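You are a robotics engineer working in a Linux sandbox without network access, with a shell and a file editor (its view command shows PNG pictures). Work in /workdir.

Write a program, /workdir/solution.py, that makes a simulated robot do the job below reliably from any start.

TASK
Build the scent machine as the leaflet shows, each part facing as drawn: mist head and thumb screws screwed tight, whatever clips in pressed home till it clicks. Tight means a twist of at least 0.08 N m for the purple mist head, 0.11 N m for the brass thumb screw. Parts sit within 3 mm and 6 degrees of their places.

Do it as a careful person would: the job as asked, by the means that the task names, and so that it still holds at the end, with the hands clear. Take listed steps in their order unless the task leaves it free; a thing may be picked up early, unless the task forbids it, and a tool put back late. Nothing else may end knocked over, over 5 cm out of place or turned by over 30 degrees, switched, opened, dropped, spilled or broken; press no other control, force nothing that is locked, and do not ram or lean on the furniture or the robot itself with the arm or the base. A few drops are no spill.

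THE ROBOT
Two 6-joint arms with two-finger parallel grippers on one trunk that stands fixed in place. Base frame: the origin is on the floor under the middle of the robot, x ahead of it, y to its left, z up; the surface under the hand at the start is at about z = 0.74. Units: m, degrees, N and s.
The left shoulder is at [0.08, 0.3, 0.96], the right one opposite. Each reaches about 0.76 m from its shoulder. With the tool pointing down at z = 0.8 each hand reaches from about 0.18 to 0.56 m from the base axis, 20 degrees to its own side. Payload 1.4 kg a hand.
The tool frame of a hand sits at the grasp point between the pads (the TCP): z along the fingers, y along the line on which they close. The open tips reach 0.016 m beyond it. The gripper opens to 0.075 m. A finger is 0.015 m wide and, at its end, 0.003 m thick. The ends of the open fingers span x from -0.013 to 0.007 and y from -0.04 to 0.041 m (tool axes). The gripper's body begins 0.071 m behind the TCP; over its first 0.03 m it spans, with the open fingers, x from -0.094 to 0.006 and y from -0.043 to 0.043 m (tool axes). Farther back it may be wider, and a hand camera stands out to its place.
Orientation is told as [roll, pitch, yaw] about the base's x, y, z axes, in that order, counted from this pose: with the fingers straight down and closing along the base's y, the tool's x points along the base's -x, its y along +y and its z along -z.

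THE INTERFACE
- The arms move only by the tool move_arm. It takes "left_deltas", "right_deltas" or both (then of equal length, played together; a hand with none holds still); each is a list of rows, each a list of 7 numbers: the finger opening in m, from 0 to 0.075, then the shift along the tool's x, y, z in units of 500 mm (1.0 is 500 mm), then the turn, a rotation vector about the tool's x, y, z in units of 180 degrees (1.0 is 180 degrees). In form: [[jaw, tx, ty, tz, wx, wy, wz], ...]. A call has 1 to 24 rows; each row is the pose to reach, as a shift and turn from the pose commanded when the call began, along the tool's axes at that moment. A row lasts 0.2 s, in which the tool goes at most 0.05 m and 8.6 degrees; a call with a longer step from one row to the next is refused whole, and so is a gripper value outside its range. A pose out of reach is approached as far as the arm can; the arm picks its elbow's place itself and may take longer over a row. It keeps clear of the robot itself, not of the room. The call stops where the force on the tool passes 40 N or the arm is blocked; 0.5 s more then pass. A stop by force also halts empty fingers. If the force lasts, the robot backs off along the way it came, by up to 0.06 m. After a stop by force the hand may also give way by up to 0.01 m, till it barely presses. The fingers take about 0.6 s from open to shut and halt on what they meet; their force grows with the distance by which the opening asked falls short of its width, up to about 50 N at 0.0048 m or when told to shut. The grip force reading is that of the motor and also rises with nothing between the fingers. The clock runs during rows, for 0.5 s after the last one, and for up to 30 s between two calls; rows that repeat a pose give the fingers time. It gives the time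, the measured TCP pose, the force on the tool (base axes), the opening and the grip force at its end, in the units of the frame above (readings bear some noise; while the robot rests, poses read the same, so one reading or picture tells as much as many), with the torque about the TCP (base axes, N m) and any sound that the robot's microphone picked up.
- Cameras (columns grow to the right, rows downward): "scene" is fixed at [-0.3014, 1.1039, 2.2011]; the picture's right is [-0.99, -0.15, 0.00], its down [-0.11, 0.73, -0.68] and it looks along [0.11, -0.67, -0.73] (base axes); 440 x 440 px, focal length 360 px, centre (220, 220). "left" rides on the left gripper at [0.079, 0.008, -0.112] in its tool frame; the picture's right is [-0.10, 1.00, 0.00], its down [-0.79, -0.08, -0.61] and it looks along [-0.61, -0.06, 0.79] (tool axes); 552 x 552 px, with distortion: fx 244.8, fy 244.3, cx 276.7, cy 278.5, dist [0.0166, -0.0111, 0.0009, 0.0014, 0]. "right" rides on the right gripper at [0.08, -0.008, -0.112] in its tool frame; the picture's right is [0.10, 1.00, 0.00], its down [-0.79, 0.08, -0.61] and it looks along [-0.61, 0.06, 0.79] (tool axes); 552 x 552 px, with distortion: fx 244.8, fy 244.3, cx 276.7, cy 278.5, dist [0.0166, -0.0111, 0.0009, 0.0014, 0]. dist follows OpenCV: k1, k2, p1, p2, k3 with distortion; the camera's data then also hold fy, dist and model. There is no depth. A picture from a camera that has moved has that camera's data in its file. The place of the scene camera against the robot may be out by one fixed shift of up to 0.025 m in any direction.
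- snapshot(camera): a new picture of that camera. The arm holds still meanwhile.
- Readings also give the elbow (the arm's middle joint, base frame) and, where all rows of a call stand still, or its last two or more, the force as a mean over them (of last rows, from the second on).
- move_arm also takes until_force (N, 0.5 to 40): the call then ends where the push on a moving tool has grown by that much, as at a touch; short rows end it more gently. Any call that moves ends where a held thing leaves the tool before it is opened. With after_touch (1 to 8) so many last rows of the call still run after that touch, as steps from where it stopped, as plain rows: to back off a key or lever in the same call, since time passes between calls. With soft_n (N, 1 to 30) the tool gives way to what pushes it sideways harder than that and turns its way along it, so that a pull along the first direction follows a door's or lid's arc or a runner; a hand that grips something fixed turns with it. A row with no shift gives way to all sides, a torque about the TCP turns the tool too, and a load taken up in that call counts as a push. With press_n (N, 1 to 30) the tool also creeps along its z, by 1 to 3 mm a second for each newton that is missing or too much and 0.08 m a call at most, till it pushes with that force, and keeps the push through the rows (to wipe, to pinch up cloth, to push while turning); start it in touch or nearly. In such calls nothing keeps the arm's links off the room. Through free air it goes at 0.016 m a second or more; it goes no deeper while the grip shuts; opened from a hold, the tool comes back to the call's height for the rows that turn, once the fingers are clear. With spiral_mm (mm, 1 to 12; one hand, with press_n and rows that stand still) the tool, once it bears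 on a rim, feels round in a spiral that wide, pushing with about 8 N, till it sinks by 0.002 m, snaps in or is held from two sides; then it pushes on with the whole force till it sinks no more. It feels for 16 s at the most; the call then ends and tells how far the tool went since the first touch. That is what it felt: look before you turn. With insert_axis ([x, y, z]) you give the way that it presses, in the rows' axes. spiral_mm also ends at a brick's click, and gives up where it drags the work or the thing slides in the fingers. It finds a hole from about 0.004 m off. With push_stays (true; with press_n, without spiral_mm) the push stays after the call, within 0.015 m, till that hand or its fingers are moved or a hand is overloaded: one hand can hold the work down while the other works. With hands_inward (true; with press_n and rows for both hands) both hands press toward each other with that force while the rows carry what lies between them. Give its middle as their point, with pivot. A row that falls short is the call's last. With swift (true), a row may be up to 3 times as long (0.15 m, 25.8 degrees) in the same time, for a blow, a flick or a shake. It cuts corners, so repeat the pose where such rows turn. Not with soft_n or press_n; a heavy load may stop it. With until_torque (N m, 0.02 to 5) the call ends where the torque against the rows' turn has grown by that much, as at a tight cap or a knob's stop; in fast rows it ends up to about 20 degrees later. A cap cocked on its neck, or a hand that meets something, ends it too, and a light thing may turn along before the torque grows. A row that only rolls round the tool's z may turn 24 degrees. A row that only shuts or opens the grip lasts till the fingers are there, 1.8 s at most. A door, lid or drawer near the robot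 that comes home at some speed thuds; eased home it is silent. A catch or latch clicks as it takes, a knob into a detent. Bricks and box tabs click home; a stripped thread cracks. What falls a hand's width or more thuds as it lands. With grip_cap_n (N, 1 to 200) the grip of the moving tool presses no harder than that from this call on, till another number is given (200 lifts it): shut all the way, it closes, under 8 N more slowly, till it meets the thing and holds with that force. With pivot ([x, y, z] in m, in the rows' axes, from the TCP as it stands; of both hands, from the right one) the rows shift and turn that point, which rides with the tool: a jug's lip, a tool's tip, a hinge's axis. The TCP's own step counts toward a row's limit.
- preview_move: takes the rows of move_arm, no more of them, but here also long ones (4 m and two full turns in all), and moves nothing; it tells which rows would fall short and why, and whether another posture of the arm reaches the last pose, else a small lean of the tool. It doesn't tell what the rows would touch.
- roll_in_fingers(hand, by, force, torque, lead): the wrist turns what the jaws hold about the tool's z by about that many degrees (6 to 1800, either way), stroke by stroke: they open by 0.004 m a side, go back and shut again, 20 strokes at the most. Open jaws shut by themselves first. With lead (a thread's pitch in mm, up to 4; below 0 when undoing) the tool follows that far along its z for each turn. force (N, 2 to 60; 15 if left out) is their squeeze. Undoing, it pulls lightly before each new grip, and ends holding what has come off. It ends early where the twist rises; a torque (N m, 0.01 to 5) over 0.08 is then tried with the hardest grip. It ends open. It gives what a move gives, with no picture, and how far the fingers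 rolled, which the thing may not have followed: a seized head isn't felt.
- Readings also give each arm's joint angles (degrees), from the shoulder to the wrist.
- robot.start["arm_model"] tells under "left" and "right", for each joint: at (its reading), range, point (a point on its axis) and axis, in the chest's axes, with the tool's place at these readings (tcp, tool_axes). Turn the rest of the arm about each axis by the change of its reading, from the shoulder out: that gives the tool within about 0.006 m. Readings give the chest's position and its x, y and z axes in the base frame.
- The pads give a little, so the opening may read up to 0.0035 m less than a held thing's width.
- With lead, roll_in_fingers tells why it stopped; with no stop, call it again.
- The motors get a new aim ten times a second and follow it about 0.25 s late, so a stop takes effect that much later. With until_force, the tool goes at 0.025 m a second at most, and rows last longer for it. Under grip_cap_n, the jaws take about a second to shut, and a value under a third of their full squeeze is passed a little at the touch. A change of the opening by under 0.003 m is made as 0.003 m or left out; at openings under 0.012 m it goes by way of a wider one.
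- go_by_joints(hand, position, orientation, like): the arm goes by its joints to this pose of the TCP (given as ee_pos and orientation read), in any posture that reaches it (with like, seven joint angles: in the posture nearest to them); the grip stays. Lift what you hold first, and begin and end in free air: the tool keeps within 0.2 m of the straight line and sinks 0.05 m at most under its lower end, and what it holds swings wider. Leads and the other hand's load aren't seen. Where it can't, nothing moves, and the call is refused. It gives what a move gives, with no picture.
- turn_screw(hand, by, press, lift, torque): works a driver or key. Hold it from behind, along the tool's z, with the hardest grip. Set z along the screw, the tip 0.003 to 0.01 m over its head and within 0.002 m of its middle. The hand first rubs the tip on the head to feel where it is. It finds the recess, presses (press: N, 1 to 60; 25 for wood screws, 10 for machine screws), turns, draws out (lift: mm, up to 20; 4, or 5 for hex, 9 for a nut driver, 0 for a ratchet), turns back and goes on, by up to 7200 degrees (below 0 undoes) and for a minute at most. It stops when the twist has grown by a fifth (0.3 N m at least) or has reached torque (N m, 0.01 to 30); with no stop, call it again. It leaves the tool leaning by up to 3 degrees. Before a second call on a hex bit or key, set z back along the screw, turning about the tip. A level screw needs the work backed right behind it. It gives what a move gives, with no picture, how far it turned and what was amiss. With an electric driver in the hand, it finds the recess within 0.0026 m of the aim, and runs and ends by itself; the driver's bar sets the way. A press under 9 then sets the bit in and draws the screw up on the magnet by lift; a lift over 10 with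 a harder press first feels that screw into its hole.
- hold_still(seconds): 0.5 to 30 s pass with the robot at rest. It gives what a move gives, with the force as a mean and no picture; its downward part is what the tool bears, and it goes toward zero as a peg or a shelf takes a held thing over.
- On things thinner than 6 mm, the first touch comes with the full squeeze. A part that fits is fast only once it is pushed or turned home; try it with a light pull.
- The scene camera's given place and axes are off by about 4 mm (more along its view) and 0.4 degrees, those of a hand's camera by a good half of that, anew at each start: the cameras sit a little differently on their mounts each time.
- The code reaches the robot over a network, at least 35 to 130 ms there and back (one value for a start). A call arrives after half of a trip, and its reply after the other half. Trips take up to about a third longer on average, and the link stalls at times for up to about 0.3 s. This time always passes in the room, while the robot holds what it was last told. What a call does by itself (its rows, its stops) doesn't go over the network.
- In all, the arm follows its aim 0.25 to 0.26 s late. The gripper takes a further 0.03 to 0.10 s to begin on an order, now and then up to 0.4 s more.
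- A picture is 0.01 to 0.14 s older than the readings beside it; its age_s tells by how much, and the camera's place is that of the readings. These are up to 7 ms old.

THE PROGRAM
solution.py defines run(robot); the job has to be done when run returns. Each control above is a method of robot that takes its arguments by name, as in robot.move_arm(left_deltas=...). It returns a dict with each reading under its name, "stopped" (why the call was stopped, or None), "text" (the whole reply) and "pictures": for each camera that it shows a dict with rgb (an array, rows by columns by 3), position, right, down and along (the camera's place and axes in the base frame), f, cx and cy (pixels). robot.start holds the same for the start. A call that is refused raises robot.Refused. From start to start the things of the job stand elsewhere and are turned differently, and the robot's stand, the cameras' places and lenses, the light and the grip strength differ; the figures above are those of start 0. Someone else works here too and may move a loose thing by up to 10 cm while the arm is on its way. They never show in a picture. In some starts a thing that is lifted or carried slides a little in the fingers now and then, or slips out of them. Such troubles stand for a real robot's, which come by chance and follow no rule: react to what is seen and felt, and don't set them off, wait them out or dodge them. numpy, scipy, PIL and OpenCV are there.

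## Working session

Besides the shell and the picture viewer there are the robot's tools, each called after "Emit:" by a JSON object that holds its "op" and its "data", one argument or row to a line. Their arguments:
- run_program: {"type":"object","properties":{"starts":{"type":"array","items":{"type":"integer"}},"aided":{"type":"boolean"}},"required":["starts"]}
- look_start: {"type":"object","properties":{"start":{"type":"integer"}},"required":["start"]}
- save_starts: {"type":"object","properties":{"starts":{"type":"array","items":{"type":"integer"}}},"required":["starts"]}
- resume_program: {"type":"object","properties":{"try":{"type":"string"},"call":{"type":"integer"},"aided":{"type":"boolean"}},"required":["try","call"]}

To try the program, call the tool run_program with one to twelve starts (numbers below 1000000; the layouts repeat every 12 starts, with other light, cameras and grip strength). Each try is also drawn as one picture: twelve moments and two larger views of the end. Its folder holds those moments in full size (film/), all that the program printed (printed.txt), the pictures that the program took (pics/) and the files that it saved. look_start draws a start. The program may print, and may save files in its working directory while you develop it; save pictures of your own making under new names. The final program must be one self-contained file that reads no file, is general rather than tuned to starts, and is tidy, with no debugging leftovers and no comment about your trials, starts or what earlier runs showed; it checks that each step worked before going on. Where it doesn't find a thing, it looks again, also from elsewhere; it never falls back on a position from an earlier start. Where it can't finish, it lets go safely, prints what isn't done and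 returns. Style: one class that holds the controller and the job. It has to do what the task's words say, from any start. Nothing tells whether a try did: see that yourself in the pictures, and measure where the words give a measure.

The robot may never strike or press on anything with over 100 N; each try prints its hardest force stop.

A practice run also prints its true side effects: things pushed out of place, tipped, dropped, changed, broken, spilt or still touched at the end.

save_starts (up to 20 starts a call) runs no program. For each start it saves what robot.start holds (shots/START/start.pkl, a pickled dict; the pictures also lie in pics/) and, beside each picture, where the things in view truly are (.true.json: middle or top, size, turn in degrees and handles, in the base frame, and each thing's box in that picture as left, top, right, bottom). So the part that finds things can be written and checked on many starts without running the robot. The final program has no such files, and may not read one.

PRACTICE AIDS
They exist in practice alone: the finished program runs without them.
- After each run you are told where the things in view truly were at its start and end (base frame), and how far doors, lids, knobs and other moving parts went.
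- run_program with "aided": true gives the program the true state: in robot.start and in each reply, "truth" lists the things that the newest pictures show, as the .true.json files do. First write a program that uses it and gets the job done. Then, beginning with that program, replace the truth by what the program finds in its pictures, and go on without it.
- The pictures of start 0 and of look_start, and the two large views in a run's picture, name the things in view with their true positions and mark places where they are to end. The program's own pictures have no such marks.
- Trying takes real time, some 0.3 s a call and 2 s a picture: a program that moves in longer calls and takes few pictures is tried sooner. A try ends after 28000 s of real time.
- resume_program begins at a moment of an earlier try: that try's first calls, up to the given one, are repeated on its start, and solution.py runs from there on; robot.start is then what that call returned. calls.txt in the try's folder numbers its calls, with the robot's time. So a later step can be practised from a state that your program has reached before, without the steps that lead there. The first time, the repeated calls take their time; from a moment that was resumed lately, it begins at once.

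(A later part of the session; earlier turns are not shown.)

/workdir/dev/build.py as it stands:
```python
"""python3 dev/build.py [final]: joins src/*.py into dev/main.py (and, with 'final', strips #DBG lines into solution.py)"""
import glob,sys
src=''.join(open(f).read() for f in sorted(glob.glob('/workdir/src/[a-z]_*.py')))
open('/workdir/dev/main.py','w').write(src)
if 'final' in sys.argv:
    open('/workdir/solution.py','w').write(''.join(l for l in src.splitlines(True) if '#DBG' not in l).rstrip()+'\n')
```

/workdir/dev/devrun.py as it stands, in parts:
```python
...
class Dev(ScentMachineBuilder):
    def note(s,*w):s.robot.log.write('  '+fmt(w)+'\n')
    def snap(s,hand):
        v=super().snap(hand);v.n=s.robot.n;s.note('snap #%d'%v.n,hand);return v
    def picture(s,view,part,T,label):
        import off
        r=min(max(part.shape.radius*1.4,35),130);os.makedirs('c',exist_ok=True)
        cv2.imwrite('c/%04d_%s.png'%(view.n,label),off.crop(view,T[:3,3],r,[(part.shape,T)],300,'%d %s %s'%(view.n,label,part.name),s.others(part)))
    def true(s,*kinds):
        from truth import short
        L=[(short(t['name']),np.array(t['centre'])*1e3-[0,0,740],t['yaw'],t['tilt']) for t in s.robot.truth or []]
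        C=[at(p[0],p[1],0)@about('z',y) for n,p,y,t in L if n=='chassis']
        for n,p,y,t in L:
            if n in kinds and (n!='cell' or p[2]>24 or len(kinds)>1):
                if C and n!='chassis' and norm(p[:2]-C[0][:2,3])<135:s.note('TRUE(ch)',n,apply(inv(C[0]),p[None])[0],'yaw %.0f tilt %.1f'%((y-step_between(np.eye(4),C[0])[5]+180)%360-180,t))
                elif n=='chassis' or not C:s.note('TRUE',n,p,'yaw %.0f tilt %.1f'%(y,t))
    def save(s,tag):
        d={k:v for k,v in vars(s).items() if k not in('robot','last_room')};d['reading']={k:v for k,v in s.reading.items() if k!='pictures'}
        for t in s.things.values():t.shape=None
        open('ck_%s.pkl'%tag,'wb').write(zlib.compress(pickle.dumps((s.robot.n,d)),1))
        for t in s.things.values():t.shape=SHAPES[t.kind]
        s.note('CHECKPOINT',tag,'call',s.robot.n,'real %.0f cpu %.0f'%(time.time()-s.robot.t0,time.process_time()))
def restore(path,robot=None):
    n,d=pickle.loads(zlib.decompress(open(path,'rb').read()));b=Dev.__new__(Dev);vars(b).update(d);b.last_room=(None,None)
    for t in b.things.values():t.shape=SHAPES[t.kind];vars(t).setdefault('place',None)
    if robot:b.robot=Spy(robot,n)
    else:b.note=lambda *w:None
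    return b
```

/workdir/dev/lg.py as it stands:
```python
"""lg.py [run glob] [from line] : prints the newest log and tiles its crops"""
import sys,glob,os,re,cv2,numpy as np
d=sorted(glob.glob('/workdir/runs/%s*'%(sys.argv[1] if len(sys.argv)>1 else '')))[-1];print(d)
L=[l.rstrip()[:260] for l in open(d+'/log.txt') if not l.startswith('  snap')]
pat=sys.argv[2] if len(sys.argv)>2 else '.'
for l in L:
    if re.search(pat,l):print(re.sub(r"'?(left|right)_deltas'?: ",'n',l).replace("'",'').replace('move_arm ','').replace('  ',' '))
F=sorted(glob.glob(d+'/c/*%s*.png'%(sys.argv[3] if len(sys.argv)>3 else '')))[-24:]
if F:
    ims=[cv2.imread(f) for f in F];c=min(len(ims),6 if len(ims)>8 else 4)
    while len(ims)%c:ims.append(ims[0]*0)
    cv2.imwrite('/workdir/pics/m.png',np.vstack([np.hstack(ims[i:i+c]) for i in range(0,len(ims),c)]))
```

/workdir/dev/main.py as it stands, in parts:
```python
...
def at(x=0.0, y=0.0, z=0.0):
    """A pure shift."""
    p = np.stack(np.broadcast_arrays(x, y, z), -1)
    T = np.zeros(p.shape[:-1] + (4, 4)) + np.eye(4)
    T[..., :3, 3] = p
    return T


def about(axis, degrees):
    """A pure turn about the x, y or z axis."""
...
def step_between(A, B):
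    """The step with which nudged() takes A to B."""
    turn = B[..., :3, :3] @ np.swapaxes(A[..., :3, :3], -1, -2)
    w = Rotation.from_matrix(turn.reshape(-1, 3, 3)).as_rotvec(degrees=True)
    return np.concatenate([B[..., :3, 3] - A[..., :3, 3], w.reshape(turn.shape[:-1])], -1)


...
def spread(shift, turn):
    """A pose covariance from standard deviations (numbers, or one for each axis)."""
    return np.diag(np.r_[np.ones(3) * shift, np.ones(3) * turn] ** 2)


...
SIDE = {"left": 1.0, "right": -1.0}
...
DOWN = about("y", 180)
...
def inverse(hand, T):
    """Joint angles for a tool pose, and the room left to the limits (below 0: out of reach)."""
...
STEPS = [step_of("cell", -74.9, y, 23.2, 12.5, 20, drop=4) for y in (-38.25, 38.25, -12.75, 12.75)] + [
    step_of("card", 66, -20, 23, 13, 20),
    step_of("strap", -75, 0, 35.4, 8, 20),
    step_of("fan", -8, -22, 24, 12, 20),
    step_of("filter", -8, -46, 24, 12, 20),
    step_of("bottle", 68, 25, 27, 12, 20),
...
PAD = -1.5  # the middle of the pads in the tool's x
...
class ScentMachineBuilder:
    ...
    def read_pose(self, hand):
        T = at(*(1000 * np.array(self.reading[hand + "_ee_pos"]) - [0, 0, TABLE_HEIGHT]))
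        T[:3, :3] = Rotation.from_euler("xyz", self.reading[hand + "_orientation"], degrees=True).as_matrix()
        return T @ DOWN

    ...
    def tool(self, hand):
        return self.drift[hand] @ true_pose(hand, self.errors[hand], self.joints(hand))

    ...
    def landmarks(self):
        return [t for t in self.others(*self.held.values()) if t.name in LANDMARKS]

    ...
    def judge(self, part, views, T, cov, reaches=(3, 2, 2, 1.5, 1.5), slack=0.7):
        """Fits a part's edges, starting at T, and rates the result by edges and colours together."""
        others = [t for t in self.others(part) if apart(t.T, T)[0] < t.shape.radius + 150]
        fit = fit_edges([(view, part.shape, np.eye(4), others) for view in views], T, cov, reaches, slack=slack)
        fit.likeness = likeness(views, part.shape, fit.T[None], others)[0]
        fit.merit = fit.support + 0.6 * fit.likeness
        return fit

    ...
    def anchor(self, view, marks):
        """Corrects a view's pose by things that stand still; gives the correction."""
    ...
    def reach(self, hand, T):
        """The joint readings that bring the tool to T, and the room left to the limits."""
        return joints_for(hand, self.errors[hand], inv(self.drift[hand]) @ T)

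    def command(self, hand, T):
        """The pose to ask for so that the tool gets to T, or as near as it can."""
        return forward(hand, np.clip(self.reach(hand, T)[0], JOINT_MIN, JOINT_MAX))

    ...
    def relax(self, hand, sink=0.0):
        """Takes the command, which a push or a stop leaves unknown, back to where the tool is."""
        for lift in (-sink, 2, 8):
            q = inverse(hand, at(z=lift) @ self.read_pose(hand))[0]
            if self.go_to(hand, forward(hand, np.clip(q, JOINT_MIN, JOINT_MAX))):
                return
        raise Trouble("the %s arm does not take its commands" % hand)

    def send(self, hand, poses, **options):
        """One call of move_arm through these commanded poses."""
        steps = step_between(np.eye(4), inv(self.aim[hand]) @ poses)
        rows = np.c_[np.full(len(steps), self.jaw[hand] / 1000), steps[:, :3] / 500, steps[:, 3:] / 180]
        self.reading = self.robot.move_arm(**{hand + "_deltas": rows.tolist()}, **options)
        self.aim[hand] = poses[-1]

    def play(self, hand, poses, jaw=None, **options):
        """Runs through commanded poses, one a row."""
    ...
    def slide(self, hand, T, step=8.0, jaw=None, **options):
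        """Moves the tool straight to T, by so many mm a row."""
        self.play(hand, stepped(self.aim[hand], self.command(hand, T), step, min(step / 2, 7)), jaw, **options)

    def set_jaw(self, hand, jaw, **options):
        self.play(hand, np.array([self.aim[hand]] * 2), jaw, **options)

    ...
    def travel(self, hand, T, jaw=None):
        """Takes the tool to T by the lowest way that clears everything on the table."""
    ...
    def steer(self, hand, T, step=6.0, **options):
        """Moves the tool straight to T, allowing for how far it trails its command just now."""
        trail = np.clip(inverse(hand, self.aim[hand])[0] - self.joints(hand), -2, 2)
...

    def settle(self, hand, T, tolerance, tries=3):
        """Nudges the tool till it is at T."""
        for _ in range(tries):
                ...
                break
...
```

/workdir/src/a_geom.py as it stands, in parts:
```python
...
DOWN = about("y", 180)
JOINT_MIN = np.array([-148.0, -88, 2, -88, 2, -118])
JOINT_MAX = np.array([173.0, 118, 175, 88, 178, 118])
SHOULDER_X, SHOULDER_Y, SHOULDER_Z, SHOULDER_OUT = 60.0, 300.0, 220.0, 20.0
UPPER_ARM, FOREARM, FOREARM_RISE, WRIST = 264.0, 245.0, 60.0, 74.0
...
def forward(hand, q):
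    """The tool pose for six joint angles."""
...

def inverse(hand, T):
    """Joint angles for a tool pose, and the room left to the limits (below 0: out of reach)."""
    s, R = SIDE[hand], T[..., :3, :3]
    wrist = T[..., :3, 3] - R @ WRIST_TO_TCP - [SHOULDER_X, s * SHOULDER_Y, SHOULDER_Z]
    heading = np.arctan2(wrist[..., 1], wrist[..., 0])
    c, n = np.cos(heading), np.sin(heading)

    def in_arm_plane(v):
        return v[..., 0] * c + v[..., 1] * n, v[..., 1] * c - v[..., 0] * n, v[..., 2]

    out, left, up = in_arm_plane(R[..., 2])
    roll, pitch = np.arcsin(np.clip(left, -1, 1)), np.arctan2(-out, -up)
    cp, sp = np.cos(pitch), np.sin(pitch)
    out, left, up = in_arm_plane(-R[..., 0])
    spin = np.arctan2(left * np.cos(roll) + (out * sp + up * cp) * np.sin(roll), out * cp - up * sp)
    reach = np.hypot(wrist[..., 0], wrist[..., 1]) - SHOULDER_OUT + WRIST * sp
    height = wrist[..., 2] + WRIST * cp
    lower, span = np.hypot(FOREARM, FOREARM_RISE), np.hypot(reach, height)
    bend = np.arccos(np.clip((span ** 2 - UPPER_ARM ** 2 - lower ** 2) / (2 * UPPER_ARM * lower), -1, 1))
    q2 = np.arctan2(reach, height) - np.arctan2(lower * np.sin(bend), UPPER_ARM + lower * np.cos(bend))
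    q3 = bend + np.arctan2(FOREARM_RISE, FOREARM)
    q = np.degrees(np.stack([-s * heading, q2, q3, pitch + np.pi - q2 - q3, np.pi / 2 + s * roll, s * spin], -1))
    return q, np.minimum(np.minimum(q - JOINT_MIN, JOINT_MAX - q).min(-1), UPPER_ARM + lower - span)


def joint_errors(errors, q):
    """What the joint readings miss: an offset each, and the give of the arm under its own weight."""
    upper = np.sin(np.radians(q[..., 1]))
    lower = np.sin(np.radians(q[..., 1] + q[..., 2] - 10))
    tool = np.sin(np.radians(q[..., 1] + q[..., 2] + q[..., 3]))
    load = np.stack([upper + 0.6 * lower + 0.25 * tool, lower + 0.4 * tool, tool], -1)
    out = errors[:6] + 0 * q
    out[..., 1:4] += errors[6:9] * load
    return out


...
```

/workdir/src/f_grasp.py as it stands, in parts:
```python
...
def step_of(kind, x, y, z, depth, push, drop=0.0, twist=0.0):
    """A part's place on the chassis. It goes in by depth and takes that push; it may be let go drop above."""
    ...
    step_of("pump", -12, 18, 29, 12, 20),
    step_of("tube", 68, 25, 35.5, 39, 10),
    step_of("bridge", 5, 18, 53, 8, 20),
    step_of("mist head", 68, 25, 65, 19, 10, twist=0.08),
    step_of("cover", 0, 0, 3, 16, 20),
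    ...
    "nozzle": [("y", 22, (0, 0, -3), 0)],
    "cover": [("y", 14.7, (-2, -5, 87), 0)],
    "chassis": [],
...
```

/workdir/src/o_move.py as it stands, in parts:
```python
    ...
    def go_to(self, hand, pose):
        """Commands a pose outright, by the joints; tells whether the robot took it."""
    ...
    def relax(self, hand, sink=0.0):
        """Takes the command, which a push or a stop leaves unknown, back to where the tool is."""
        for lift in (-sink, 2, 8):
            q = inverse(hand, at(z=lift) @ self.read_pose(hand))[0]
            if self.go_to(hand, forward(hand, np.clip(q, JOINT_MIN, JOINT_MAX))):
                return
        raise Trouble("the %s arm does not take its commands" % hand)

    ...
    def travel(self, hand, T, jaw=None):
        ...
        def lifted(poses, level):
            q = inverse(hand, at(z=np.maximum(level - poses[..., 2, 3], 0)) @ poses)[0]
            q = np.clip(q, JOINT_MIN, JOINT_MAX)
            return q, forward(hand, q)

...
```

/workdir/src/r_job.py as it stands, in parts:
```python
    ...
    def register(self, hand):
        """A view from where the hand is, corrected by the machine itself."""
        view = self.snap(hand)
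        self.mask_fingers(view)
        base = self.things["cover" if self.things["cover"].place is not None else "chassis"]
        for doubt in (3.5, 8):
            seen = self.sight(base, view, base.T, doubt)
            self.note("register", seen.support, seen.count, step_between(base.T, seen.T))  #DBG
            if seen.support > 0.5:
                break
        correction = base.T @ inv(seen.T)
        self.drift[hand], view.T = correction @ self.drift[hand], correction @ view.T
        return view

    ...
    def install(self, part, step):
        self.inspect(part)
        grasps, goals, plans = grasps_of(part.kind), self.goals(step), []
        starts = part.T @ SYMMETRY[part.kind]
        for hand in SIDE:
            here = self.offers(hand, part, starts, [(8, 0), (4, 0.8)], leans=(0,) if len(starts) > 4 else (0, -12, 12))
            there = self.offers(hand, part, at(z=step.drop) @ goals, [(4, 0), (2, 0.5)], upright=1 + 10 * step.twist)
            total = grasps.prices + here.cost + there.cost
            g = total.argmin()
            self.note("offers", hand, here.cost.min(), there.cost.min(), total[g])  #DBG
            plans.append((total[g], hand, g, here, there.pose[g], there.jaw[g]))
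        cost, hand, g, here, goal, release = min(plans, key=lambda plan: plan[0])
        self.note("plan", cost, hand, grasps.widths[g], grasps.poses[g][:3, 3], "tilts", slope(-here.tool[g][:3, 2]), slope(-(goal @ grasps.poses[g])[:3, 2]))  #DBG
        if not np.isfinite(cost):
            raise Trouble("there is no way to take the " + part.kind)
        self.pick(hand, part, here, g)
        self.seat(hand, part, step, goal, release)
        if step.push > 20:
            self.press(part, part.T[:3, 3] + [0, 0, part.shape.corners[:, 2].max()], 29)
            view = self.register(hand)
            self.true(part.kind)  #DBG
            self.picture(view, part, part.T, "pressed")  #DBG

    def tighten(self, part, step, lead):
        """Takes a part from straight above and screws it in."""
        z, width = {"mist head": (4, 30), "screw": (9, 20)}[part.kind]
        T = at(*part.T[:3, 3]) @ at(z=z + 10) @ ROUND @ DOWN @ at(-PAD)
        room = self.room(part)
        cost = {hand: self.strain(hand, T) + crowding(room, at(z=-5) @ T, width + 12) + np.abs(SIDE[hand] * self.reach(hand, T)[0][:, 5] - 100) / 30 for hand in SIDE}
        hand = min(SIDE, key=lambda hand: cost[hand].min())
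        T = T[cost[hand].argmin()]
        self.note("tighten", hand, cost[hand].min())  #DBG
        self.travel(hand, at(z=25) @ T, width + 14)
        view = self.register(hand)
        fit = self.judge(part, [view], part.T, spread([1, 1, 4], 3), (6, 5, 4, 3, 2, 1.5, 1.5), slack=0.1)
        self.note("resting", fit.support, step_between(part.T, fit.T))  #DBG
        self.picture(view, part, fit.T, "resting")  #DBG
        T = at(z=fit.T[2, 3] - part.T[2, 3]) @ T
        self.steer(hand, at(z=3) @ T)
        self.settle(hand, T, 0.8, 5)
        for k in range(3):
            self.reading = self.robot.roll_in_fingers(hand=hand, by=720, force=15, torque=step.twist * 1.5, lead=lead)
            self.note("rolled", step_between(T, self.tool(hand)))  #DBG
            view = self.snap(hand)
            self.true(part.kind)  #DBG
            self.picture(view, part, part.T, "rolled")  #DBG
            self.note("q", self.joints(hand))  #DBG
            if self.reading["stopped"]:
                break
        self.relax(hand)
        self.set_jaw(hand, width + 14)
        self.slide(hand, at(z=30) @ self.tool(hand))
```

Emit:
{"op": "resume_program", "data": {
  "try": "025_start36",
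  "call": 693,
  "aided": true
}}

```text
start 36: the program ran to its end; ended at 1315 s after 16 calls; force stops 0; side effects: none; picture: runs/028_start36/film.png
truly, at the start (base frame, m): scent machine chassis middle [0.51, -0.123, 0.784], turned 97.0 degrees; black fan middle [0.524, -0.286, 0.76], turned 25.0 degrees; yellow air filter middle [0.412, -0.449, 0.768], turned -90.0 degrees; air pump middle [0.628, -0.402, 0.771], turned -40.0 degrees; square oil bottle middle [0.567, -0.437, 0.769], turned 28.0 degrees; white suction tube middle [0.493, -0.483, 0.763], turned -118.0 degrees; white cover middle [0.572, 0.185, 0.794], turned -90.0 degrees; blue cell middle [0.343, 0.3, 0.747], turned -69.0 degrees; blue cell middle [0.42, 0.18, 0.753], turned 40.0 degrees; blue cell middle [0.448, 0.268, 0.756], turned -90.0 degrees; blue cell middle [0.428, 0.103, 0.753], turned 107.0 degrees; red cell strap middle [0.467, 0.13, 0.751], turned 0.0 degrees; green circuit card middle [0.361, -0.555, 0.746], turned -76.0 degrees; orange air bridge middle [0.46, -0.416, 0.753], turned 100.0 degrees; purple mist head middle [0.593, -0.338, 0.761], turned -168.0 degrees; brass thumb screw middle [0.641, -0.508, 0.758], turned 83.0 degrees
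truly, at the end (base frame, m): scent machine chassis middle [0.384, -0.082, 0.784], turned -89.0 degrees; black fan middle [0.362, -0.075, 0.764], turned 91.0 degrees; yellow air filter middle [0.338, -0.075, 0.764], turned 91.0 degrees; air pump middle [0.403, -0.07, 0.769], turned -55.0 degrees; square oil bottle middle [0.41, -0.15, 0.767], turned 89.0 degrees; white cover middle [0.572, 0.185, 0.794], turned -90.0 degrees; blue cell middle [0.421, -0.007, 0.763], turned -89.0 degrees; blue cell middle [0.396, -0.007, 0.763], turned -88.0 degrees; red cell strap middle [0.383, -0.007, 0.776], turned 91.0 degrees; orange air bridge middle [0.402, -0.087, 0.794], turned -89.0 degrees; purple mist head middle [0.41, -0.15, 0.808], turned 48.0 degrees; silver nozzle middle [0.405, 0.333, 0.749], turned 165.0 degrees; black timer wheel middle [0.34, 0.176, 0.747], turned 90.0 degrees; machine fittings board middle [0.512, -0.449, 0.763], turned -90.0 degrees; machine parts board middle [0.503, 0.185, 0.745], turned -90.0 degrees; scent machine leaflet middle [0.794, -0.136, 0.873], turned -84.0 degrees
```

```bash
cd /workdir && python3 dev/lg.py 028 '=====|TRUE|heard|CHECK|Error|Trouble|stop|roll|resting|tighten| q '
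```

```text
/workdir/runs/028_start36
 tighten right 0.22
 resting 0.68 [-2.03 1.92 -0.26 -1.87 -2.48 -2.1 ]
#701 t1173 roll_in_fingers r {by: 720, force: 15, torque: 0.12, lead: 3} F[-0.2, 0.2, -0.1] w74.9 g0 fingers rolled: 212.0 | strokes: 4
 rolled [ -0.4  -0.05 -15.85  0.46  0.17 125.01]
 TRUE(ch) mist head [68.46 25.81 68. ] yaw 139 tilt 0.0
 q [ 16.39 32.63 105.64 44.61 88.38 117.64]
#703 t1245 roll_in_fingers r {by: 720, force: 15, torque: 0.12, lead: 3} F[0.0, -0.3, 0.2] w74.9 g0 fingers rolled: 3.0 | strokes: 3
 rolled [ -1.11 -3.8 -33.19  0.73  0.13 124.51]
 TRUE(ch) mist head [68.44 24.81 68. ] yaw 137 tilt 0.0
 q [ 15.83 34.54 107.27 41.21 88.2 117.57]
#705 t1312 roll_in_fingers r {by: 720, force: 15, torque: 0.12, lead: 3} F[-1.4, -0.1, 0.6] w74.9 g0 fingers rolled: 1.0 | strokes: 2
 rolled [ -0.97 -6.62 -43.05  1.81  0.35 123.83]
 TRUE(ch) mist head [68.46 25.81 68. ] yaw 137 tilt 0.0
 q [ 15.21 36.2 107.23 40.33 87.69 117.62]
 CHECKPOINT t12 call 709 real 75 cpu 2
```

```bash
cd /workdir
python3 - <<'EOF'
s=open('src/r_job.py').read()
i=s.index('    def tighten(')
s=s[:i]+'''    def tighten(self, part, step, lead):
        """Takes a part from straight above and screws it in."""
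        z, width = {"mist head": (14, 30), "screw": (19, 20)}[part.kind]

        def arc(hand, point):
            T = at(*point) @ about("z", -np.arange(0, 720, 7.5)) @ DOWN @ at(-PAD)
            q, spare = self.reach(hand, T)
            spin = SIDE[hand] * q[:, 5]
            k = np.argmin(np.abs(spin[:48] - 92) + 100 * (spare[:48] < 3))
            return T[k:k + 25], spare[k:k + 25].min()

        point = part.T[:3, 3] + [0, 0, z]
        hand = max(SIDE, key=lambda hand: arc(hand, point)[1])
        T, spare = arc(hand, point)
        self.note("tighten", hand, spare, self.reach(hand, T[[0, -1]])[0])  #DBG
        self.travel(hand, at(z=25) @ T[0], width + 14)
        for k in range(12):
            view = self.register(hand)
            fit = self.judge(part, [view], part.T, spread([0.3, 0.3, 4], 1), (6, 5, 4, 3, 2, 1.5, 1.5), slack=0.1)
            self.note("resting", fit.support, step_between(part.T, fit.T))  #DBG
            self.picture(view, part, fit.T, "resting")  #DBG
            T = arc(hand, np.r_[point[:2], fit.T[2, 3] + z])[0]
            self.steer(hand, T[0], 3)
            self.settle(hand, T[0], 1.0, 3)
            self.set_jaw(hand, 0, grip_cap_n=25)
            rows = self.command(hand, at(z=-np.minimum(np.arange(24), 4)) @ T[1:])
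            self.send(hand, rows, until_torque=step.twist * 1.25)
            stop = self.reading["stopped"]
            self.note("rolled", step_between(T[0], self.tool(hand)), self.reading[hand + "_torque"])  #DBG
            view = self.snap(hand)
            self.true(part.kind, "chassis")  #DBG
            self.picture(view, part, part.T, "rolled")  #DBG
            self.relax(hand)
            self.set_jaw(hand, width + 14)
            if stop:
                break
            self.play(hand, self.command(hand, at(z=3) @ T[-2::-1]))
        self.slide(hand, at(z=30) @ self.tool(hand))
'''
open('src/r_job.py','w').write(s)
EOF
python3 dev/build.py; cat > solution.py <<'EOF'
import sys;sys.path.insert(0,'/workdir/dev')
from devrun import *
def run(robot):
    b=restore('/workdir/runs/025_start36/ck_s12.pkl',robot)
    b.things['nozzle16'].T=at(407,338,9.5)
    try:
      b.tighten(b.things['mist head12'],STEPS[12],3)
      b.save('t12')
      b.install(b.things['cover'],STEPS[13])
      b.save('s13')
    except Exception:b.note(traceback.format_exc()[-300:])
EOF
```

```text
(no output)
```

Emit:
{"op": "resume_program", "data": {
  "try": "025_start36",
  "call": 693,
  "aided": true
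}}

```text
start 36: the program ran to its end; ended at 1183 s after 44 calls; force stops 0; side effects: sm cover is still touched; picture: runs/029_start36/film.png
truly, at the start (base frame, m): scent machine chassis middle [0.51, -0.123, 0.784], turned 97.0 degrees; black fan middle [0.524, -0.286, 0.76], turned 25.0 degrees; yellow air filter middle [0.412, -0.449, 0.768], turned -90.0 degrees; air pump middle [0.628, -0.402, 0.771], turned -40.0 degrees; square oil bottle middle [0.567, -0.437, 0.769], turned 28.0 degrees; white suction tube middle [0.493, -0.483, 0.763], turned -118.0 degrees; white cover middle [0.572, 0.185, 0.794], turned -90.0 degrees; blue cell middle [0.343, 0.3, 0.747], turned -69.0 degrees; blue cell middle [0.42, 0.18, 0.753], turned 40.0 degrees; blue cell middle [0.448, 0.268, 0.756], turned -90.0 degrees; blue cell middle [0.428, 0.103, 0.753], turned 107.0 degrees; red cell strap middle [0.467, 0.13, 0.751], turned 0.0 degrees; green circuit card middle [0.361, -0.555, 0.746], turned -76.0 degrees; orange air bridge middle [0.46, -0.416, 0.753], turned 100.0 degrees; purple mist head middle [0.593, -0.338, 0.761], turned -168.0 degrees; brass thumb screw middle [0.641, -0.508, 0.758], turned 83.0 degrees
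truly, at the end (base frame, m): scent machine chassis middle [0.384, -0.082, 0.784], turned -89.0 degrees; black fan middle [0.362, -0.075, 0.764], turned 91.0 degrees; yellow air filter middle [0.338, -0.075, 0.764], turned 91.0 degrees; air pump middle [0.403, -0.07, 0.769], turned -55.0 degrees; square oil bottle middle [0.41, -0.15, 0.767], turned 90.0 degrees; white cover middle [0.572, 0.185, 0.796], turned -89.0 degrees; blue cell middle [0.421, -0.007, 0.763], turned -89.0 degrees; blue cell middle [0.37, -0.007, 0.763], turned -88.0 degrees; blue cell middle [0.345, -0.008, 0.763], turned -88.0 degrees; blue cell middle [0.396, -0.007, 0.763], turned -88.0 degrees; red cell strap middle [0.383, -0.007, 0.776], turned 91.0 degrees; green circuit card middle [0.361, -0.555, 0.746], turned -77.0 degrees; orange air bridge middle [0.402, -0.087, 0.794], turned -89.0 degrees; purple mist head middle [0.41, -0.15, 0.804], turned -96.0 degrees; brass thumb screw middle [0.641, -0.508, 0.758], turned 83.0 degrees; brass thumb screw middle [0.344, -0.45, 0.752], turned 67.0 degrees
```

```bash
cd /workdir && python3 dev/lg.py 029 '=====|TRUE|heard|CHECK|Error|Trouble|stop|roll|resting|tighten|plan|touch|spiral|seated|hover|before|held'
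```

```text
/workdir/runs/029_start36
 tighten right 28.42 [[ 28.71 33.88 98.88 49.24 88.66 -89.58]
 resting 0.62 [-0.2  0.41 3.41 -0.66 -0.79 -0.19]
 rolled [ -0.82  2.16  -3.12  0.22  -0.81 -179.34] [0.06, -0.04, 0.05]
 TRUE chassis [384. -82. 44.] yaw -89 tilt 0.0
 TRUE(ch) mist head [67.46 25.83 69. ] yaw 167 tilt 1.0
 resting 0.54 [-0.26 0.11 2.2  0.07 -0.33 -0.05]
 rolled [ -1.22  1.41  -0.74  0.19  -0.62 -179.34] [0.01, 0.02, 0.05]
 TRUE chassis [384. -82. 44.] yaw -89 tilt 0.0
 TRUE(ch) mist head [68.46 25.81 67. ] yaw -11 tilt 0.0
 resting 0.63 [-0.12 0.21 1.69 -0.89 -0.68 -0.02]
 rolled [ -1.45  1.96  -1.35  -0.21  -1.07 -179.36] [-0.04, 0.02, 0.04]
 TRUE chassis [384. -82. 44.] yaw -89 tilt 0.0
 TRUE(ch) mist head [68.44 24.81 66. ] yaw 170 tilt 0.0
 resting 0.57 [-0.16 0.35 -0.98 -0.75 -0.26 -0.18]
#727 t1168 r {n24, until_torque: 0.1} F[-1.3, -1.0, -0.1] w29.0 g22 stopped in row 24 (right hand): the torque grew by the amount asked
 rolled [ -3.35  2.23  -2.22  -0.32  -1.2 -177.34] [0.02, 0.01, 0.03]
 TRUE chassis [384. -82. 44.] yaw -89 tilt 0.0
 TRUE(ch) mist head [68.44 24.81 64. ] yaw -7 tilt 0.0
 CHECKPOINT t12 call 731 real 43 cpu 3
 plan 3.03 left 14.70 [-6.3 -5.  97.24] tilts 19.12 15.00
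 before cover 0.77 0.17 [-0.95 -2.28 1.77 0.11 -1.35 -0.31]
  raise Trouble("the fingers shut to %.0f mm on the %s" % (self.opening(hand), part.kind))
main.Trouble: the fingers shut to 18 mm on the cover
```

```bash
cd /workdir && grep -E "^#73[0-9]" runs/029*/log.txt | cut -c1-150; python3 dev/lg.py 029 XXX cover; ls runs/029*/c runs/029*/pics | tail; cat > solution.py <<'EOF'
import sys;sys.path.insert(0,'/workdir/dev')
from devrun import *
def run(robot):
    b=restore('/workdir/runs/029_start36/ck_t12.pkl',robot);h='right'
    p=b.things['mist head12']
    T=at(*p.T[:3,3])@at(z=13)@about('z',-np.arange(0,720,2.))@DOWN@at(-PAD)
    k=np.argmin(np.abs(b.reach(h,T)[0][:180,5]+30));T=T[k:]
    b.travel(h,at(z=25)@T[0],44);b.register(h);b.steer(h,T[0]);b.settle(h,T[0],1)
    b.set_jaw(h,0,grip_cap_n=40)
    def L(tag):
        r=b.reading;b.note(tag,'cmd %.1f'%step_between(b.command(h,T[0]),b.aim[h])[5],'got %.1f'%step_between(T[0],b.tool(h))[5],r['right_torque'],r['right_force'],r['text'].partition('heard')[2]);b.snap(h);b.true('mist head','chassis')
    L('shut')
    for k in range(1,26,2):
        b.send(h,b.command(h,T[[k,k+1,k+1,k+1]]));L('turn')
EOF
```

```text
#730 t1170 move_arm r {'right_deltas': 2} F[0.8, 0.4, 0.0] w43.9 g0 
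#731 t1172 move_arm r {'right_deltas': 4} F[-2.1, -0.3, -0.3] w43.9 g0 
#732 t1175 move_arm r {'right_deltas': 13} F[0.6, -0.7, 0.3] w43.9 g0 
#733 t1179 move_arm l {'left_deltas': 19} F[0.0, 0.3, 0.8] w31.0 g0 
#735 t1181 move_arm l {'left_deltas': 5} F[1.1, 0.1, 1.3] w31.0 g0 
#736 t1182 move_arm l {'left_deltas': 2} F[-0.8, -0.5, 0.4] w31.0 g0 
#737 t1183 move_arm l {'left_deltas': 2, 'grip_cap_n': 45} F[-0.2, 0.9, 4.4] w18.5 g50 
/workdir/runs/029_start36
776_right.json
776_right.png
780_right.json
780_right.png
785_right.json
785_right.png
790_right.json
790_right.png
796_left.json
796_left.png
```

Emit:
{"op": "resume_program", "data": {
  "try": "029_start36",
  "call": 731,
  "aided": true
}}

```text
start 36: the program ran to its end; ended at 1201 s after 34 calls; force stops 0; side effects: sm head is still touched; picture: runs/030_start36/film.png
truly, at the start (base frame, m): scent machine chassis middle [0.51, -0.123, 0.784], turned 97.0 degrees; black fan middle [0.524, -0.286, 0.76], turned 25.0 degrees; yellow air filter middle [0.412, -0.449, 0.768], turned -90.0 degrees; air pump middle [0.628, -0.402, 0.771], turned -40.0 degrees; square oil bottle middle [0.567, -0.437, 0.769], turned 28.0 degrees; white suction tube middle [0.493, -0.483, 0.763], turned -118.0 degrees; white cover middle [0.572, 0.185, 0.794], turned -90.0 degrees; blue cell middle [0.343, 0.3, 0.747], turned -69.0 degrees; blue cell middle [0.42, 0.18, 0.753], turned 40.0 degrees; blue cell middle [0.448, 0.268, 0.756], turned -90.0 degrees; blue cell middle [0.428, 0.103, 0.753], turned 107.0 degrees; red cell strap middle [0.467, 0.13, 0.751], turned 0.0 degrees; green circuit card middle [0.361, -0.555, 0.746], turned -76.0 degrees; orange air bridge middle [0.46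, -0.416, 0.753], turned 100.0 degrees; purple mist head middle [0.593, -0.338, 0.761], turned -168.0 degrees; brass thumb screw middle [0.641, -0.508, 0.758], turned 83.0 degrees
truly, at the end (base frame, m): scent machine chassis middle [0.4, -0.074, 0.784], turned -107.0 degrees; black fan middle [0.381, -0.061, 0.764], turned 73.0 degrees; yellow air filter middle [0.358, -0.054, 0.764], turned 73.0 degrees; air pump middle [0.421, -0.068, 0.769], turned -73.0 degrees; square oil bottle middle [0.405, -0.146, 0.769], turned 72.0 degrees; white cover middle [0.572, 0.185, 0.794], turned -90.0 degrees; blue cell middle [0.458, -0.013, 0.763], turned -107.0 degrees; blue cell middle [0.409, 0.001, 0.763], turned -106.0 degrees; blue cell middle [0.385, 0.009, 0.763], turned -106.0 degrees; blue cell middle [0.434, -0.006, 0.763], turned -106.0 degrees; red cell strap middle [0.421, -0.002, 0.776], turned 73.0 degrees; orange air bridge middle [0.416, -0.084, 0.794], turned -107.0 degrees; purple mist head middle [0.406, -0.146, 0.806], turned -121.0 degrees; silver nozzle middle [0.405, 0.333, 0.749], turned 165.0 degrees; black timer wheel middle [0.34, 0.176, 0.747], turned 90.0 degrees; machine fittings board middle [0.512, -0.449, 0.763], turned -90.0 degrees
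```

```bash
cd /workdir && grep -E "turn|shut|TRUE" runs/030*/log.txt | sed 's/TRUE//; s/mist head//; s/chassis//; s/  */ /g' | paste - - - | cut -c1-200
```

```text
 shut cmd -0.3 got -0.2 [-0.02, -0.01, -0.01] [-0.4, -0.3, -0.9] 	 [384. -82. 44.] yaw -89 tilt 0.0	 (ch) [67.41 22.83 65. ] yaw -6 tilt 2.0
 turn cmd -4.0 got -2.8 [-0.01, 0.04, 0.13] [1.1, -1.2, -0.5] 	 [384. -82. 44.] yaw -89 tilt 0.0	 (ch) [67.43 23.83 66. ] yaw -8 tilt 2.0
 turn cmd -8.0 got -6.4 [0.01, 0.05, 0.15] [-1.3, -0.8, 0.4] 	 [384. -82. 44.] yaw -89 tilt 0.0	 (ch) [67.43 23.83 66. ] yaw -12 tilt 2.0
 turn cmd -12.0 got -10.0 [-0.03, 0.01, 0.26] [0.1, -0.4, 0.2] 	 [384. -82. 44.] yaw -89 tilt 0.0	 (ch) [67.44 24.83 66. ] yaw -15 tilt 1.0
 turn cmd -16.0 got -13.8 [-0.01, 0.03, 0.23] [-0.6, -1.1, -0.3] 	 [384. -82. 44.] yaw -89 tilt 0.0	 (ch) [67.44 24.83 66. ] yaw -15 tilt 1.0
 turn cmd -20.0 got -18.6 [-0.01, -0.01, 0.08] [0.6, -0.2, -0.7] 	 [384. -82. 44.] yaw -89 tilt 0.0	 (ch) [67.44 24.83 66. ] yaw -15 tilt 1.0
 turn cmd -24.0 got -21.2 [0.01, -0.03, 0.38] [-1.4, -0.7, 0.3] 	 [384. -82. 44.] yaw -89 tilt 0.0	 (ch) [67.44 24.83 66. ] yaw -15 tilt 1.0
 turn cmd -28.0 got -24.0 [-0.03, -0.04, 0.61] [-2.6, -0.2, 0.5] 	 [384. -82. 44.] yaw -90 tilt 0.0	 (ch) [67. 25. 66.] yaw -15 tilt 1.0
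 turn cmd -32.0 got -27.8 [-0.01, -0.01, 0.63] [-0.5, 0.1, -0.1] 	 [385. -80. 44.] yaw -93 tilt 0.0	 (ch) [66.76 25.53 66. ] yaw -14 tilt 1.0
 turn cmd -36.0 got -32.1 [0.1, 0.02, 0.61] [3.7, 0.7, -1.0] 	 [388. -79. 44.] yaw -96 tilt 0.0	 (ch) [66.64 26.11 66. ] yaw -15 tilt 1.0
 turn cmd -40.0 got -36.5 [-0.01, 0.04, 0.35] [-0.6, 0.3, -0.3] 	 [391. -76. 44.] yaw -100 tilt 0.0	 (ch) [67.49 26.12 66. ] yaw -15 tilt 1.0
 turn cmd -43.9 got -40.5 [0.03, 0.01, 0.43] [-2.0, 0.0, 0.7] 	 [397. -75. 44.] yaw -104 tilt 0.0	 (ch) [67.68 26.15 66. ] yaw -15 tilt 1.0
 turn cmd -47.9 got -43.4 [0.06, 0.0, 0.69] [-0.9, 0.1, -0.5] 	 [400. -74. 44.] yaw -107 tilt 0.0	 (ch) [67.1 26.79 66. ] yaw -14 tilt 1.0
 turn cmd -51.9 got -47.7 [0.0, 0.02, 0.56] [0.0, -0.2, -0.2] 	 [400. -74. 44.] yaw -107 tilt 0.0	 (ch) [67.1 26.79 66. ] yaw -14 tilt 1.0
```

```bash
cd /workdir
python3 - <<'EOF'
import cv2,glob,numpy as np
F=sorted(glob.glob('/workdir/runs/029_start36/pics/*_left.png'))[-1];a=cv2.imread(F)[:400]
b=cv2.imread(sorted(glob.glob('/workdir/runs/029_start36/c/*before*'))[-1])
cv2.imwrite('/workdir/pics/m.png',np.hstack([cv2.resize(a[::-1,::-1],(828,600),interpolation=cv2.INTER_CUBIC),cv2.resize(b,(600,600))]))
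EOF
```

```text
(no output)
```

View /workdir/pics/m.png

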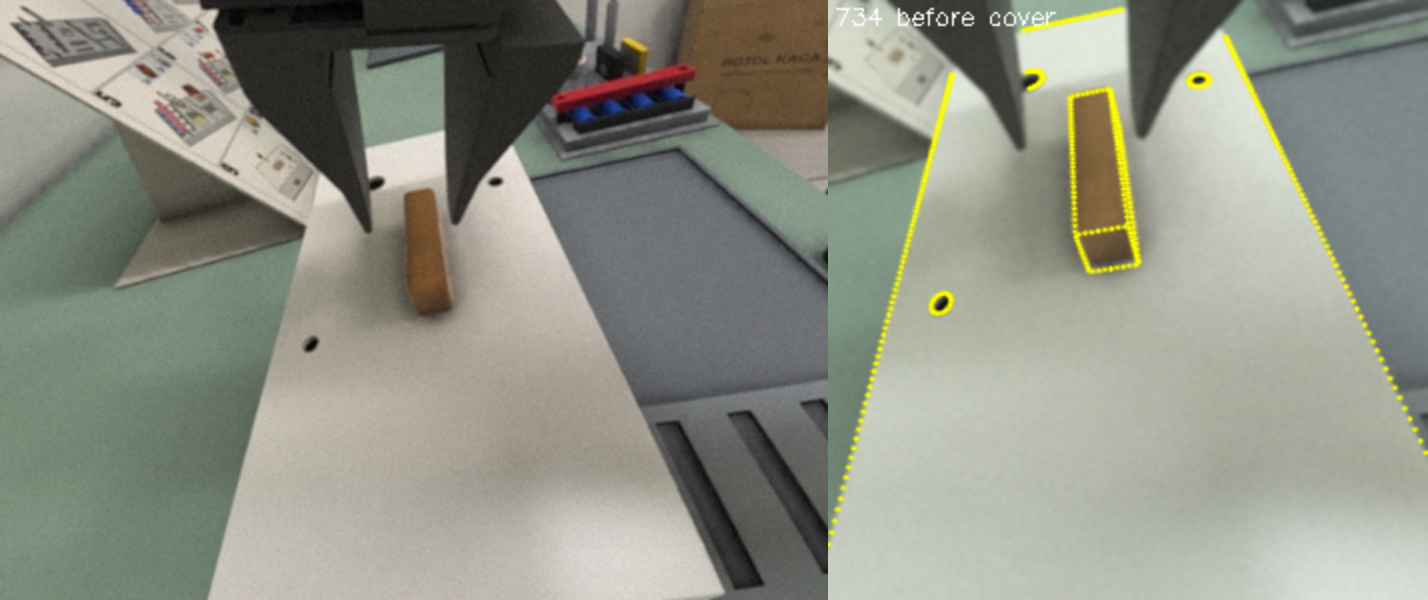

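```bash
cd /workdir && python3 - <<'EOF'
s=open('src/f_grasp.py').read()
s=s.replace('''"cover": [("y", 14.7, (-2, -5, 87), 0)],''','''"cover": [("y", 14.7, (-2, -5, 87), 0), ("x", 59, (-2, -5, 87), 0.5)],''')
s=s.replace('step_of("mist head", 68, 25, 65,','step_of("mist head", 68, 25, 64,').replace('"bridge", 5, 18, 53,','"bridge", 5, 18, 54,').replace('"tube", 68, 25, 35.5','"tube", 68, 25, 35')
open('src/f_grasp.py','w').write(s)
s=open('src/r_job.py').read()
s=s.replace("leans=(0,) if len(starts) > 4 else","leans=(0,) if len(starts) != 4 else")
s=s.replace('''        base = self.things["cover" if''','''        if self.held[hand] is self.things["cover"]:
            self.drift[hand] = self.anchor(view, self.landmarks()) @ self.drift[hand]
            return view
        base = self.things["cover" if''')
open('src/r_job.py','w').write(s)
EOF
python3 dev/build.py; cat > solution.py <<'EOF'
import sys;sys.path.insert(0,'/workdir/dev')
from devrun import *
def run(robot):
    b=restore('/workdir/runs/029_start36/ck_t12.pkl',robot)
    b.things['mist head12'].T=at(z=-1)@b.things['mist head12'].T
    try:
      b.install(b.things['cover'],STEPS[13])
      b.save('s13')
      for k,n in((14,'screw14'),):
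        b.note('=====',n);b.install(b.things[n],STEPS[k]);b.save('s%d'%k)
        b.tighten(b.things[n],STEPS[k],1);b.save('t%d'%k)
    except Exception:b.note(traceback.format_exc()[-300:])
EOF
```

```text
(no output)
```

Emit:
{"op": "resume_program", "data": {
  "try": "029_start36",
  "call": 731,
  "aided": true
}}

```text
start 36: the program ran to its end; ended at 1190 s after 13 calls; force stops 0; side effects: sm cover is still touched; picture: runs/031_start36/film.png
truly, at the start (base frame, m): scent machine chassis middle [0.51, -0.123, 0.784], turned 97.0 degrees; black fan middle [0.524, -0.286, 0.76], turned 25.0 degrees; yellow air filter middle [0.412, -0.449, 0.768], turned -90.0 degrees; air pump middle [0.628, -0.402, 0.771], turned -40.0 degrees; square oil bottle middle [0.567, -0.437, 0.769], turned 28.0 degrees; white suction tube middle [0.493, -0.483, 0.763], turned -118.0 degrees; white cover middle [0.572, 0.185, 0.794], turned -90.0 degrees; blue cell middle [0.343, 0.3, 0.747], turned -69.0 degrees; blue cell middle [0.42, 0.18, 0.753], turned 40.0 degrees; blue cell middle [0.448, 0.268, 0.756], turned -90.0 degrees; blue cell middle [0.428, 0.103, 0.753], turned 107.0 degrees; red cell strap middle [0.467, 0.13, 0.751], turned 0.0 degrees; green circuit card middle [0.361, -0.555, 0.746], turned -76.0 degrees; orange air bridge middle [0.46, -0.416, 0.753], turned 100.0 degrees; purple mist head middle [0.593, -0.338, 0.761], turned -168.0 degrees; brass thumb screw middle [0.641, -0.508, 0.758], turned 83.0 degrees
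truly, at the end (base frame, m): scent machine chassis middle [0.384, -0.082, 0.784], turned -89.0 degrees; black fan middle [0.362, -0.075, 0.764], turned 91.0 degrees; yellow air filter middle [0.338, -0.075, 0.764], turned 91.0 degrees; air pump middle [0.403, -0.07, 0.769], turned -55.0 degrees; square oil bottle middle [0.41, -0.15, 0.767], turned 90.0 degrees; white cover middle [0.529, 0.106, 0.873], turned -90.0 degrees; blue cell middle [0.421, -0.007, 0.763], turned -89.0 degrees; red cell strap middle [0.383, -0.007, 0.776], turned 91.0 degrees; green circuit card middle [0.361, -0.555, 0.746], turned -77.0 degrees; orange air bridge middle [0.402, -0.087, 0.794], turned -89.0 degrees; purple mist head middle [0.41, -0.15, 0.804], turned -96.0 degrees; brass thumb screw middle [0.641, -0.508, 0.758], turned 83.0 degrees; brass thumb screw middle [0.344, -0.45, 0.752], turned 67.0 degrees; machine parts board middle [0.503, 0.185, 0.745], turned -90.0 degrees; scent machine leaflet middle [0.794, -0.136, 0.873], turned -84.0 degrees; machine fittings board middle [0.512, -0.449, 0.763], turned -90.0 degrees
```

```bash
cd /workdir && python3 dev/lg.py 031 '=====|TRUE\(|heard|CHECK|Error|Trouble|stop|roll|resting|tighten|plan|touch|spiral|seated|hover|before|held|anchor'
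```

```text
/workdir/runs/031_start36
 plan 1.55 left 59.00 [-2.  -9.3 97.24] tilts 15.00 15.00
 anchor left 0.48 158.08 [-1.27 -0.24 -0.42 -0.06 0.14 -0.19]
 before cover 0.89 0.37 [-1.75 1.  1.16 -0.05 0.12 0.15]
 anchor left 0.63 163.09 [ 0.14 -0.24 0.43 -0.11 0.03 -0.06]
 held cover 0.87 0.41 621.62 [ 0.52 -0.08 -0.02 0.09 -0.04 0.07]
  raise Trouble("the %s hand did not get through its move (%s)" % (hand, why))
main.Trouble: the left hand did not get through its move (True)
```

```bash
cd /workdir && tail -12 runs/031*/log.txt | head -6 | cut -c1-400; cd dev; python3 - <<'EOF'
from devrun import *
b=restore('/workdir/runs/029_start36/ck_t12.pkl')
for z in (100,150,200,220,250):
  for p in (0,15,30):
    T=at(565,190,z)@about('y',-p)@DOWN
    print(z,p,inverse('left',T))
EOF
```

```text
#741 t1187 move_arm l {'left_deltas': 5} F[-7.3, 2.1, -4.3] w59.8 g50 
  snap #742 left
  anchor left 0.63 163.09 [ 0.14 -0.24  0.43 -0.11  0.03 -0.06]
  held cover 0.87 0.41 621.62 [ 0.52 -0.08 -0.02  0.09 -0.04  0.07]
#743 t1189 move_arm l {'left_deltas': 23} F[0.5, 0.3, -2.1] w59.8 g50 left hand out of reach, approached as far as the arm can: row 8 (row 8: joint 4 at its end (1 is at the shoulder); short by 0.017 m and 0.0 degrees)
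#744 t1190 go_by_joints l {} F[-0.2, -0.6, -2.6] w59.8 g50 
100 0 (array([11.33, 77.44, 13.76, 88.8 , 90.  , 11.33]), -36.911574696689854)
100 15 (array([12.3 , 58.75, 48.05, 58.53, 93.16, 11.89]), 22.931035839521314)
100 30 (array([13.45, 42.62, 80.53, 27.54, 96.68, 11.7 ]), 60.462430619260395)
150 0 (array([11.33, 72.49, 13.76, 93.75, 90.  , 11.33]), -49.89308108183366)
150 15 (array([12.3 , 60.1 , 34.08, 71.15, 93.16, 11.89]), 8.091765626745712)
150 30 (array([13.45, 39.56, 74.01, 37.11, 96.68, 11.7 ]), 50.88730693667942)
200 0 (array([11.33, 67.8 , 13.76, 98.44, 90.  , 11.33]), -66.88663005639853)
200 15 (array([12.3 , 64.91, 13.76, 86.66, 93.16, 11.89]), -11.088666369590555)
200 30 (array([13.45, 38.54, 64.3 , 47.84, 96.68, 11.7 ]), 40.15586477761022)
220 0 (array([ 11.33,  66.01,  13.76, 100.23,  90.  ,  11.33]), -74.73264507622196)
220 15 (array([12.3 , 62.97, 13.76, 88.59, 93.16, 11.89]), -19.87554740027781)
220 30 (array([13.45, 38.88, 59.19, 52.62, 96.68, 11.7 ]), 35.383060082546976)
250 0 (array([ 11.33,  63.41,  13.76, 102.83,  90.  ,  11.33]), -87.55356416159611)
250 15 (array([12.3 , 60.19, 13.76, 91.38, 93.16, 11.89]), -34.156599666872694)
250 30 (array([13.45, 40.57, 49.43, 60.69, 96.68, 11.7 ]), 24.795726646231913)
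```

```bash
cd /workdir && python3 - <<'EOF'
s=open('src/a_geom.py').read()
s=s.replace("JOINT_MIN = np.array([-148.0, -88, 2, -88, 2, -118])","JOINT_MIN = np.array([-148.0, -88, 26, -87, 3, -117])").replace("JOINT_MAX = np.array([173.0, 118, 175, 88, 178, 118])","JOINT_MAX = np.array([173.0, 118, 175, 87, 177, 117])")
s=s.replace('''def inverse(hand, T):
    """Joint angles for a tool pose, and the room left to the limits (below 0: out of reach)."""''','''def inverse(hand, T, least_bend=0.0):
    """Joint angles for a tool pose, and the room left to the limits (below 0: out of reach)."""''')
s=s.replace('''    bend = np.arccos(np.clip((span ** 2 - UPPER_ARM ** 2 - lower ** 2) / (2 * UPPER_ARM * lower), -1, 1))
''','''    bend = np.arccos(np.clip((span ** 2 - UPPER_ARM ** 2 - lower ** 2) / (2 * UPPER_ARM * lower),
                             -1, np.cos(np.radians(least_bend))))
''')
s=s.replace('''def joint_errors(errors, q):''','''def nearest_joints(hand, T):
    """Joint angles within the limits that bring the tool to T, or near it with the elbow still bent."""
    return np.clip(inverse(hand, T, 14)[0], JOINT_MIN, JOINT_MAX)


def joint_errors(errors, q):''')
open('src/a_geom.py','w').write(s)
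s=open('src/o_move.py').read()
s=s.replace('''            q = inverse(hand, at(z=np.maximum(level - poses[..., 2, 3], 0)) @ poses)[0]
            q = np.clip(q, JOINT_MIN, JOINT_MAX)
''','''            q = nearest_joints(hand, at(z=np.maximum(level - poses[..., 2, 3], 0)) @ poses)
''')
s=s.replace('''            q = inverse(hand, at(z=lift) @ self.read_pose(hand))[0]
            if self.go_to(hand, forward(hand, np.clip(q, JOINT_MIN, JOINT_MAX))):''','''            if self.go_to(hand, forward(hand, nearest_joints(hand, at(z=lift) @ self.read_pose(hand)))):''')
open('src/o_move.py','w').write(s)
EOF
python3 dev/build.py
```

```text
(no output)
```

Emit:
{"op": "resume_program", "data": {
  "try": "029_start36",
  "call": 731,
  "aided": true
}}

```text
start 36: the program ran to its end; ended at 1191 s after 10 calls; force stops 0; side effects: sm cover is still touched; picture: runs/032_start36/film.png
truly, at the start (base frame, m): scent machine chassis middle [0.51, -0.123, 0.784], turned 97.0 degrees; black fan middle [0.524, -0.286, 0.76], turned 25.0 degrees; yellow air filter middle [0.412, -0.449, 0.768], turned -90.0 degrees; air pump middle [0.628, -0.402, 0.771], turned -40.0 degrees; square oil bottle middle [0.567, -0.437, 0.769], turned 28.0 degrees; white suction tube middle [0.493, -0.483, 0.763], turned -118.0 degrees; white cover middle [0.572, 0.185, 0.794], turned -90.0 degrees; blue cell middle [0.343, 0.3, 0.747], turned -69.0 degrees; blue cell middle [0.42, 0.18, 0.753], turned 40.0 degrees; blue cell middle [0.448, 0.268, 0.756], turned -90.0 degrees; blue cell middle [0.428, 0.103, 0.753], turned 107.0 degrees; red cell strap middle [0.467, 0.13, 0.751], turned 0.0 degrees; green circuit card middle [0.361, -0.555, 0.746], turned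 -76.0 degrees; orange air bridge middle [0.46, -0.416, 0.753], turned 100.0 degrees; purple mist head middle [0.593, -0.338, 0.761], turned -168.0 degrees; brass thumb screw middle [0.641, -0.508, 0.758], turned 83.0 degrees
truly, at the end (base frame, m): scent machine chassis middle [0.384, -0.082, 0.784], turned -89.0 degrees; black fan middle [0.362, -0.075, 0.764], turned 91.0 degrees; yellow air filter middle [0.338, -0.076, 0.764], turned 91.0 degrees; square oil bottle middle [0.41, -0.151, 0.768], turned 91.0 degrees; white cover middle [0.405, -0.077, 0.856], turned -86.0 degrees; red cell strap middle [0.383, -0.007, 0.776], turned 91.0 degrees; green circuit card middle [0.361, -0.555, 0.746], turned -77.0 degrees; purple mist head middle [0.411, -0.186, 0.782], turned -106.0 degrees; brass thumb screw middle [0.641, -0.508, 0.758], turned 83.0 degrees; brass thumb screw middle [0.344, -0.45, 0.752], turned 67.0 degrees; machine parts board middle [0.503, 0.185, 0.745], turned -90.0 degrees; machine fittings board middle [0.512, -0.449, 0.763], turned -90.0 degrees; scent machine leaflet middle [0.794, -0.136, 0.873], turned -84.0 degrees
```

```bash
cd /workdir && python3 dev/lg.py 032 '=====|TRUE\(|heard|CHECK|Error|Trouble|stop|roll|resting|tighten|plan|touch|spiral|seated|hover|before|held|anchor|reach'
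```

```text
/workdir/runs/032_start36
 plan 1.55 left 59.00 [-2.  -9.3 97.24] tilts 15.00 15.00
 anchor left 0.48 161.05 [-1.11 -0.58 -0.25 -0.09 0.14 -0.11]
 before cover 0.89 0.38 [-1.66 1.04 1.18 -0.01 0.11 0.2 ]
 anchor left 0.63 144.09 [-0.33 -1.19 0.77 0.11 0.04 -0.09]
 held cover 0.87 0.41 638.01 [-0.28 0.24 0.28 -0.09 -0.06 0.12]
  raise Trouble("the %s hand did not get through its move (%s)" % (hand, why))
main.Trouble: the left hand did not get through its move (True)
```

```bash
cd /workdir && grep -E "^#74" runs/032*/log.txt | cut -c1-400; ls runs/032*/film; tail -5 runs/032*/calls.txt
```

```text
#740 t1190 move_arm l {'left_deltas': 22} F[3.7, 3.3, 9.0] w59.8 g50 
#741 t1191 go_by_joints l {} F[-4.1, 5.1, -1.5] w59.8 g50 
00_1170s.png
01_1170s.png
02_1170s.png
03_1170s.png
04_1170s.png
05_1170s.png
06_1191s.png
07_1191s.png
08_1191s.png
09_1191s.png
10_1191s.png
11_1191s.png
737 1182.9 s move_arm
738 1184.7 s move_arm
739 1184.7 s snapshot
740 1189.8 s move_arm
741 1190.6 s go_by_joints
```

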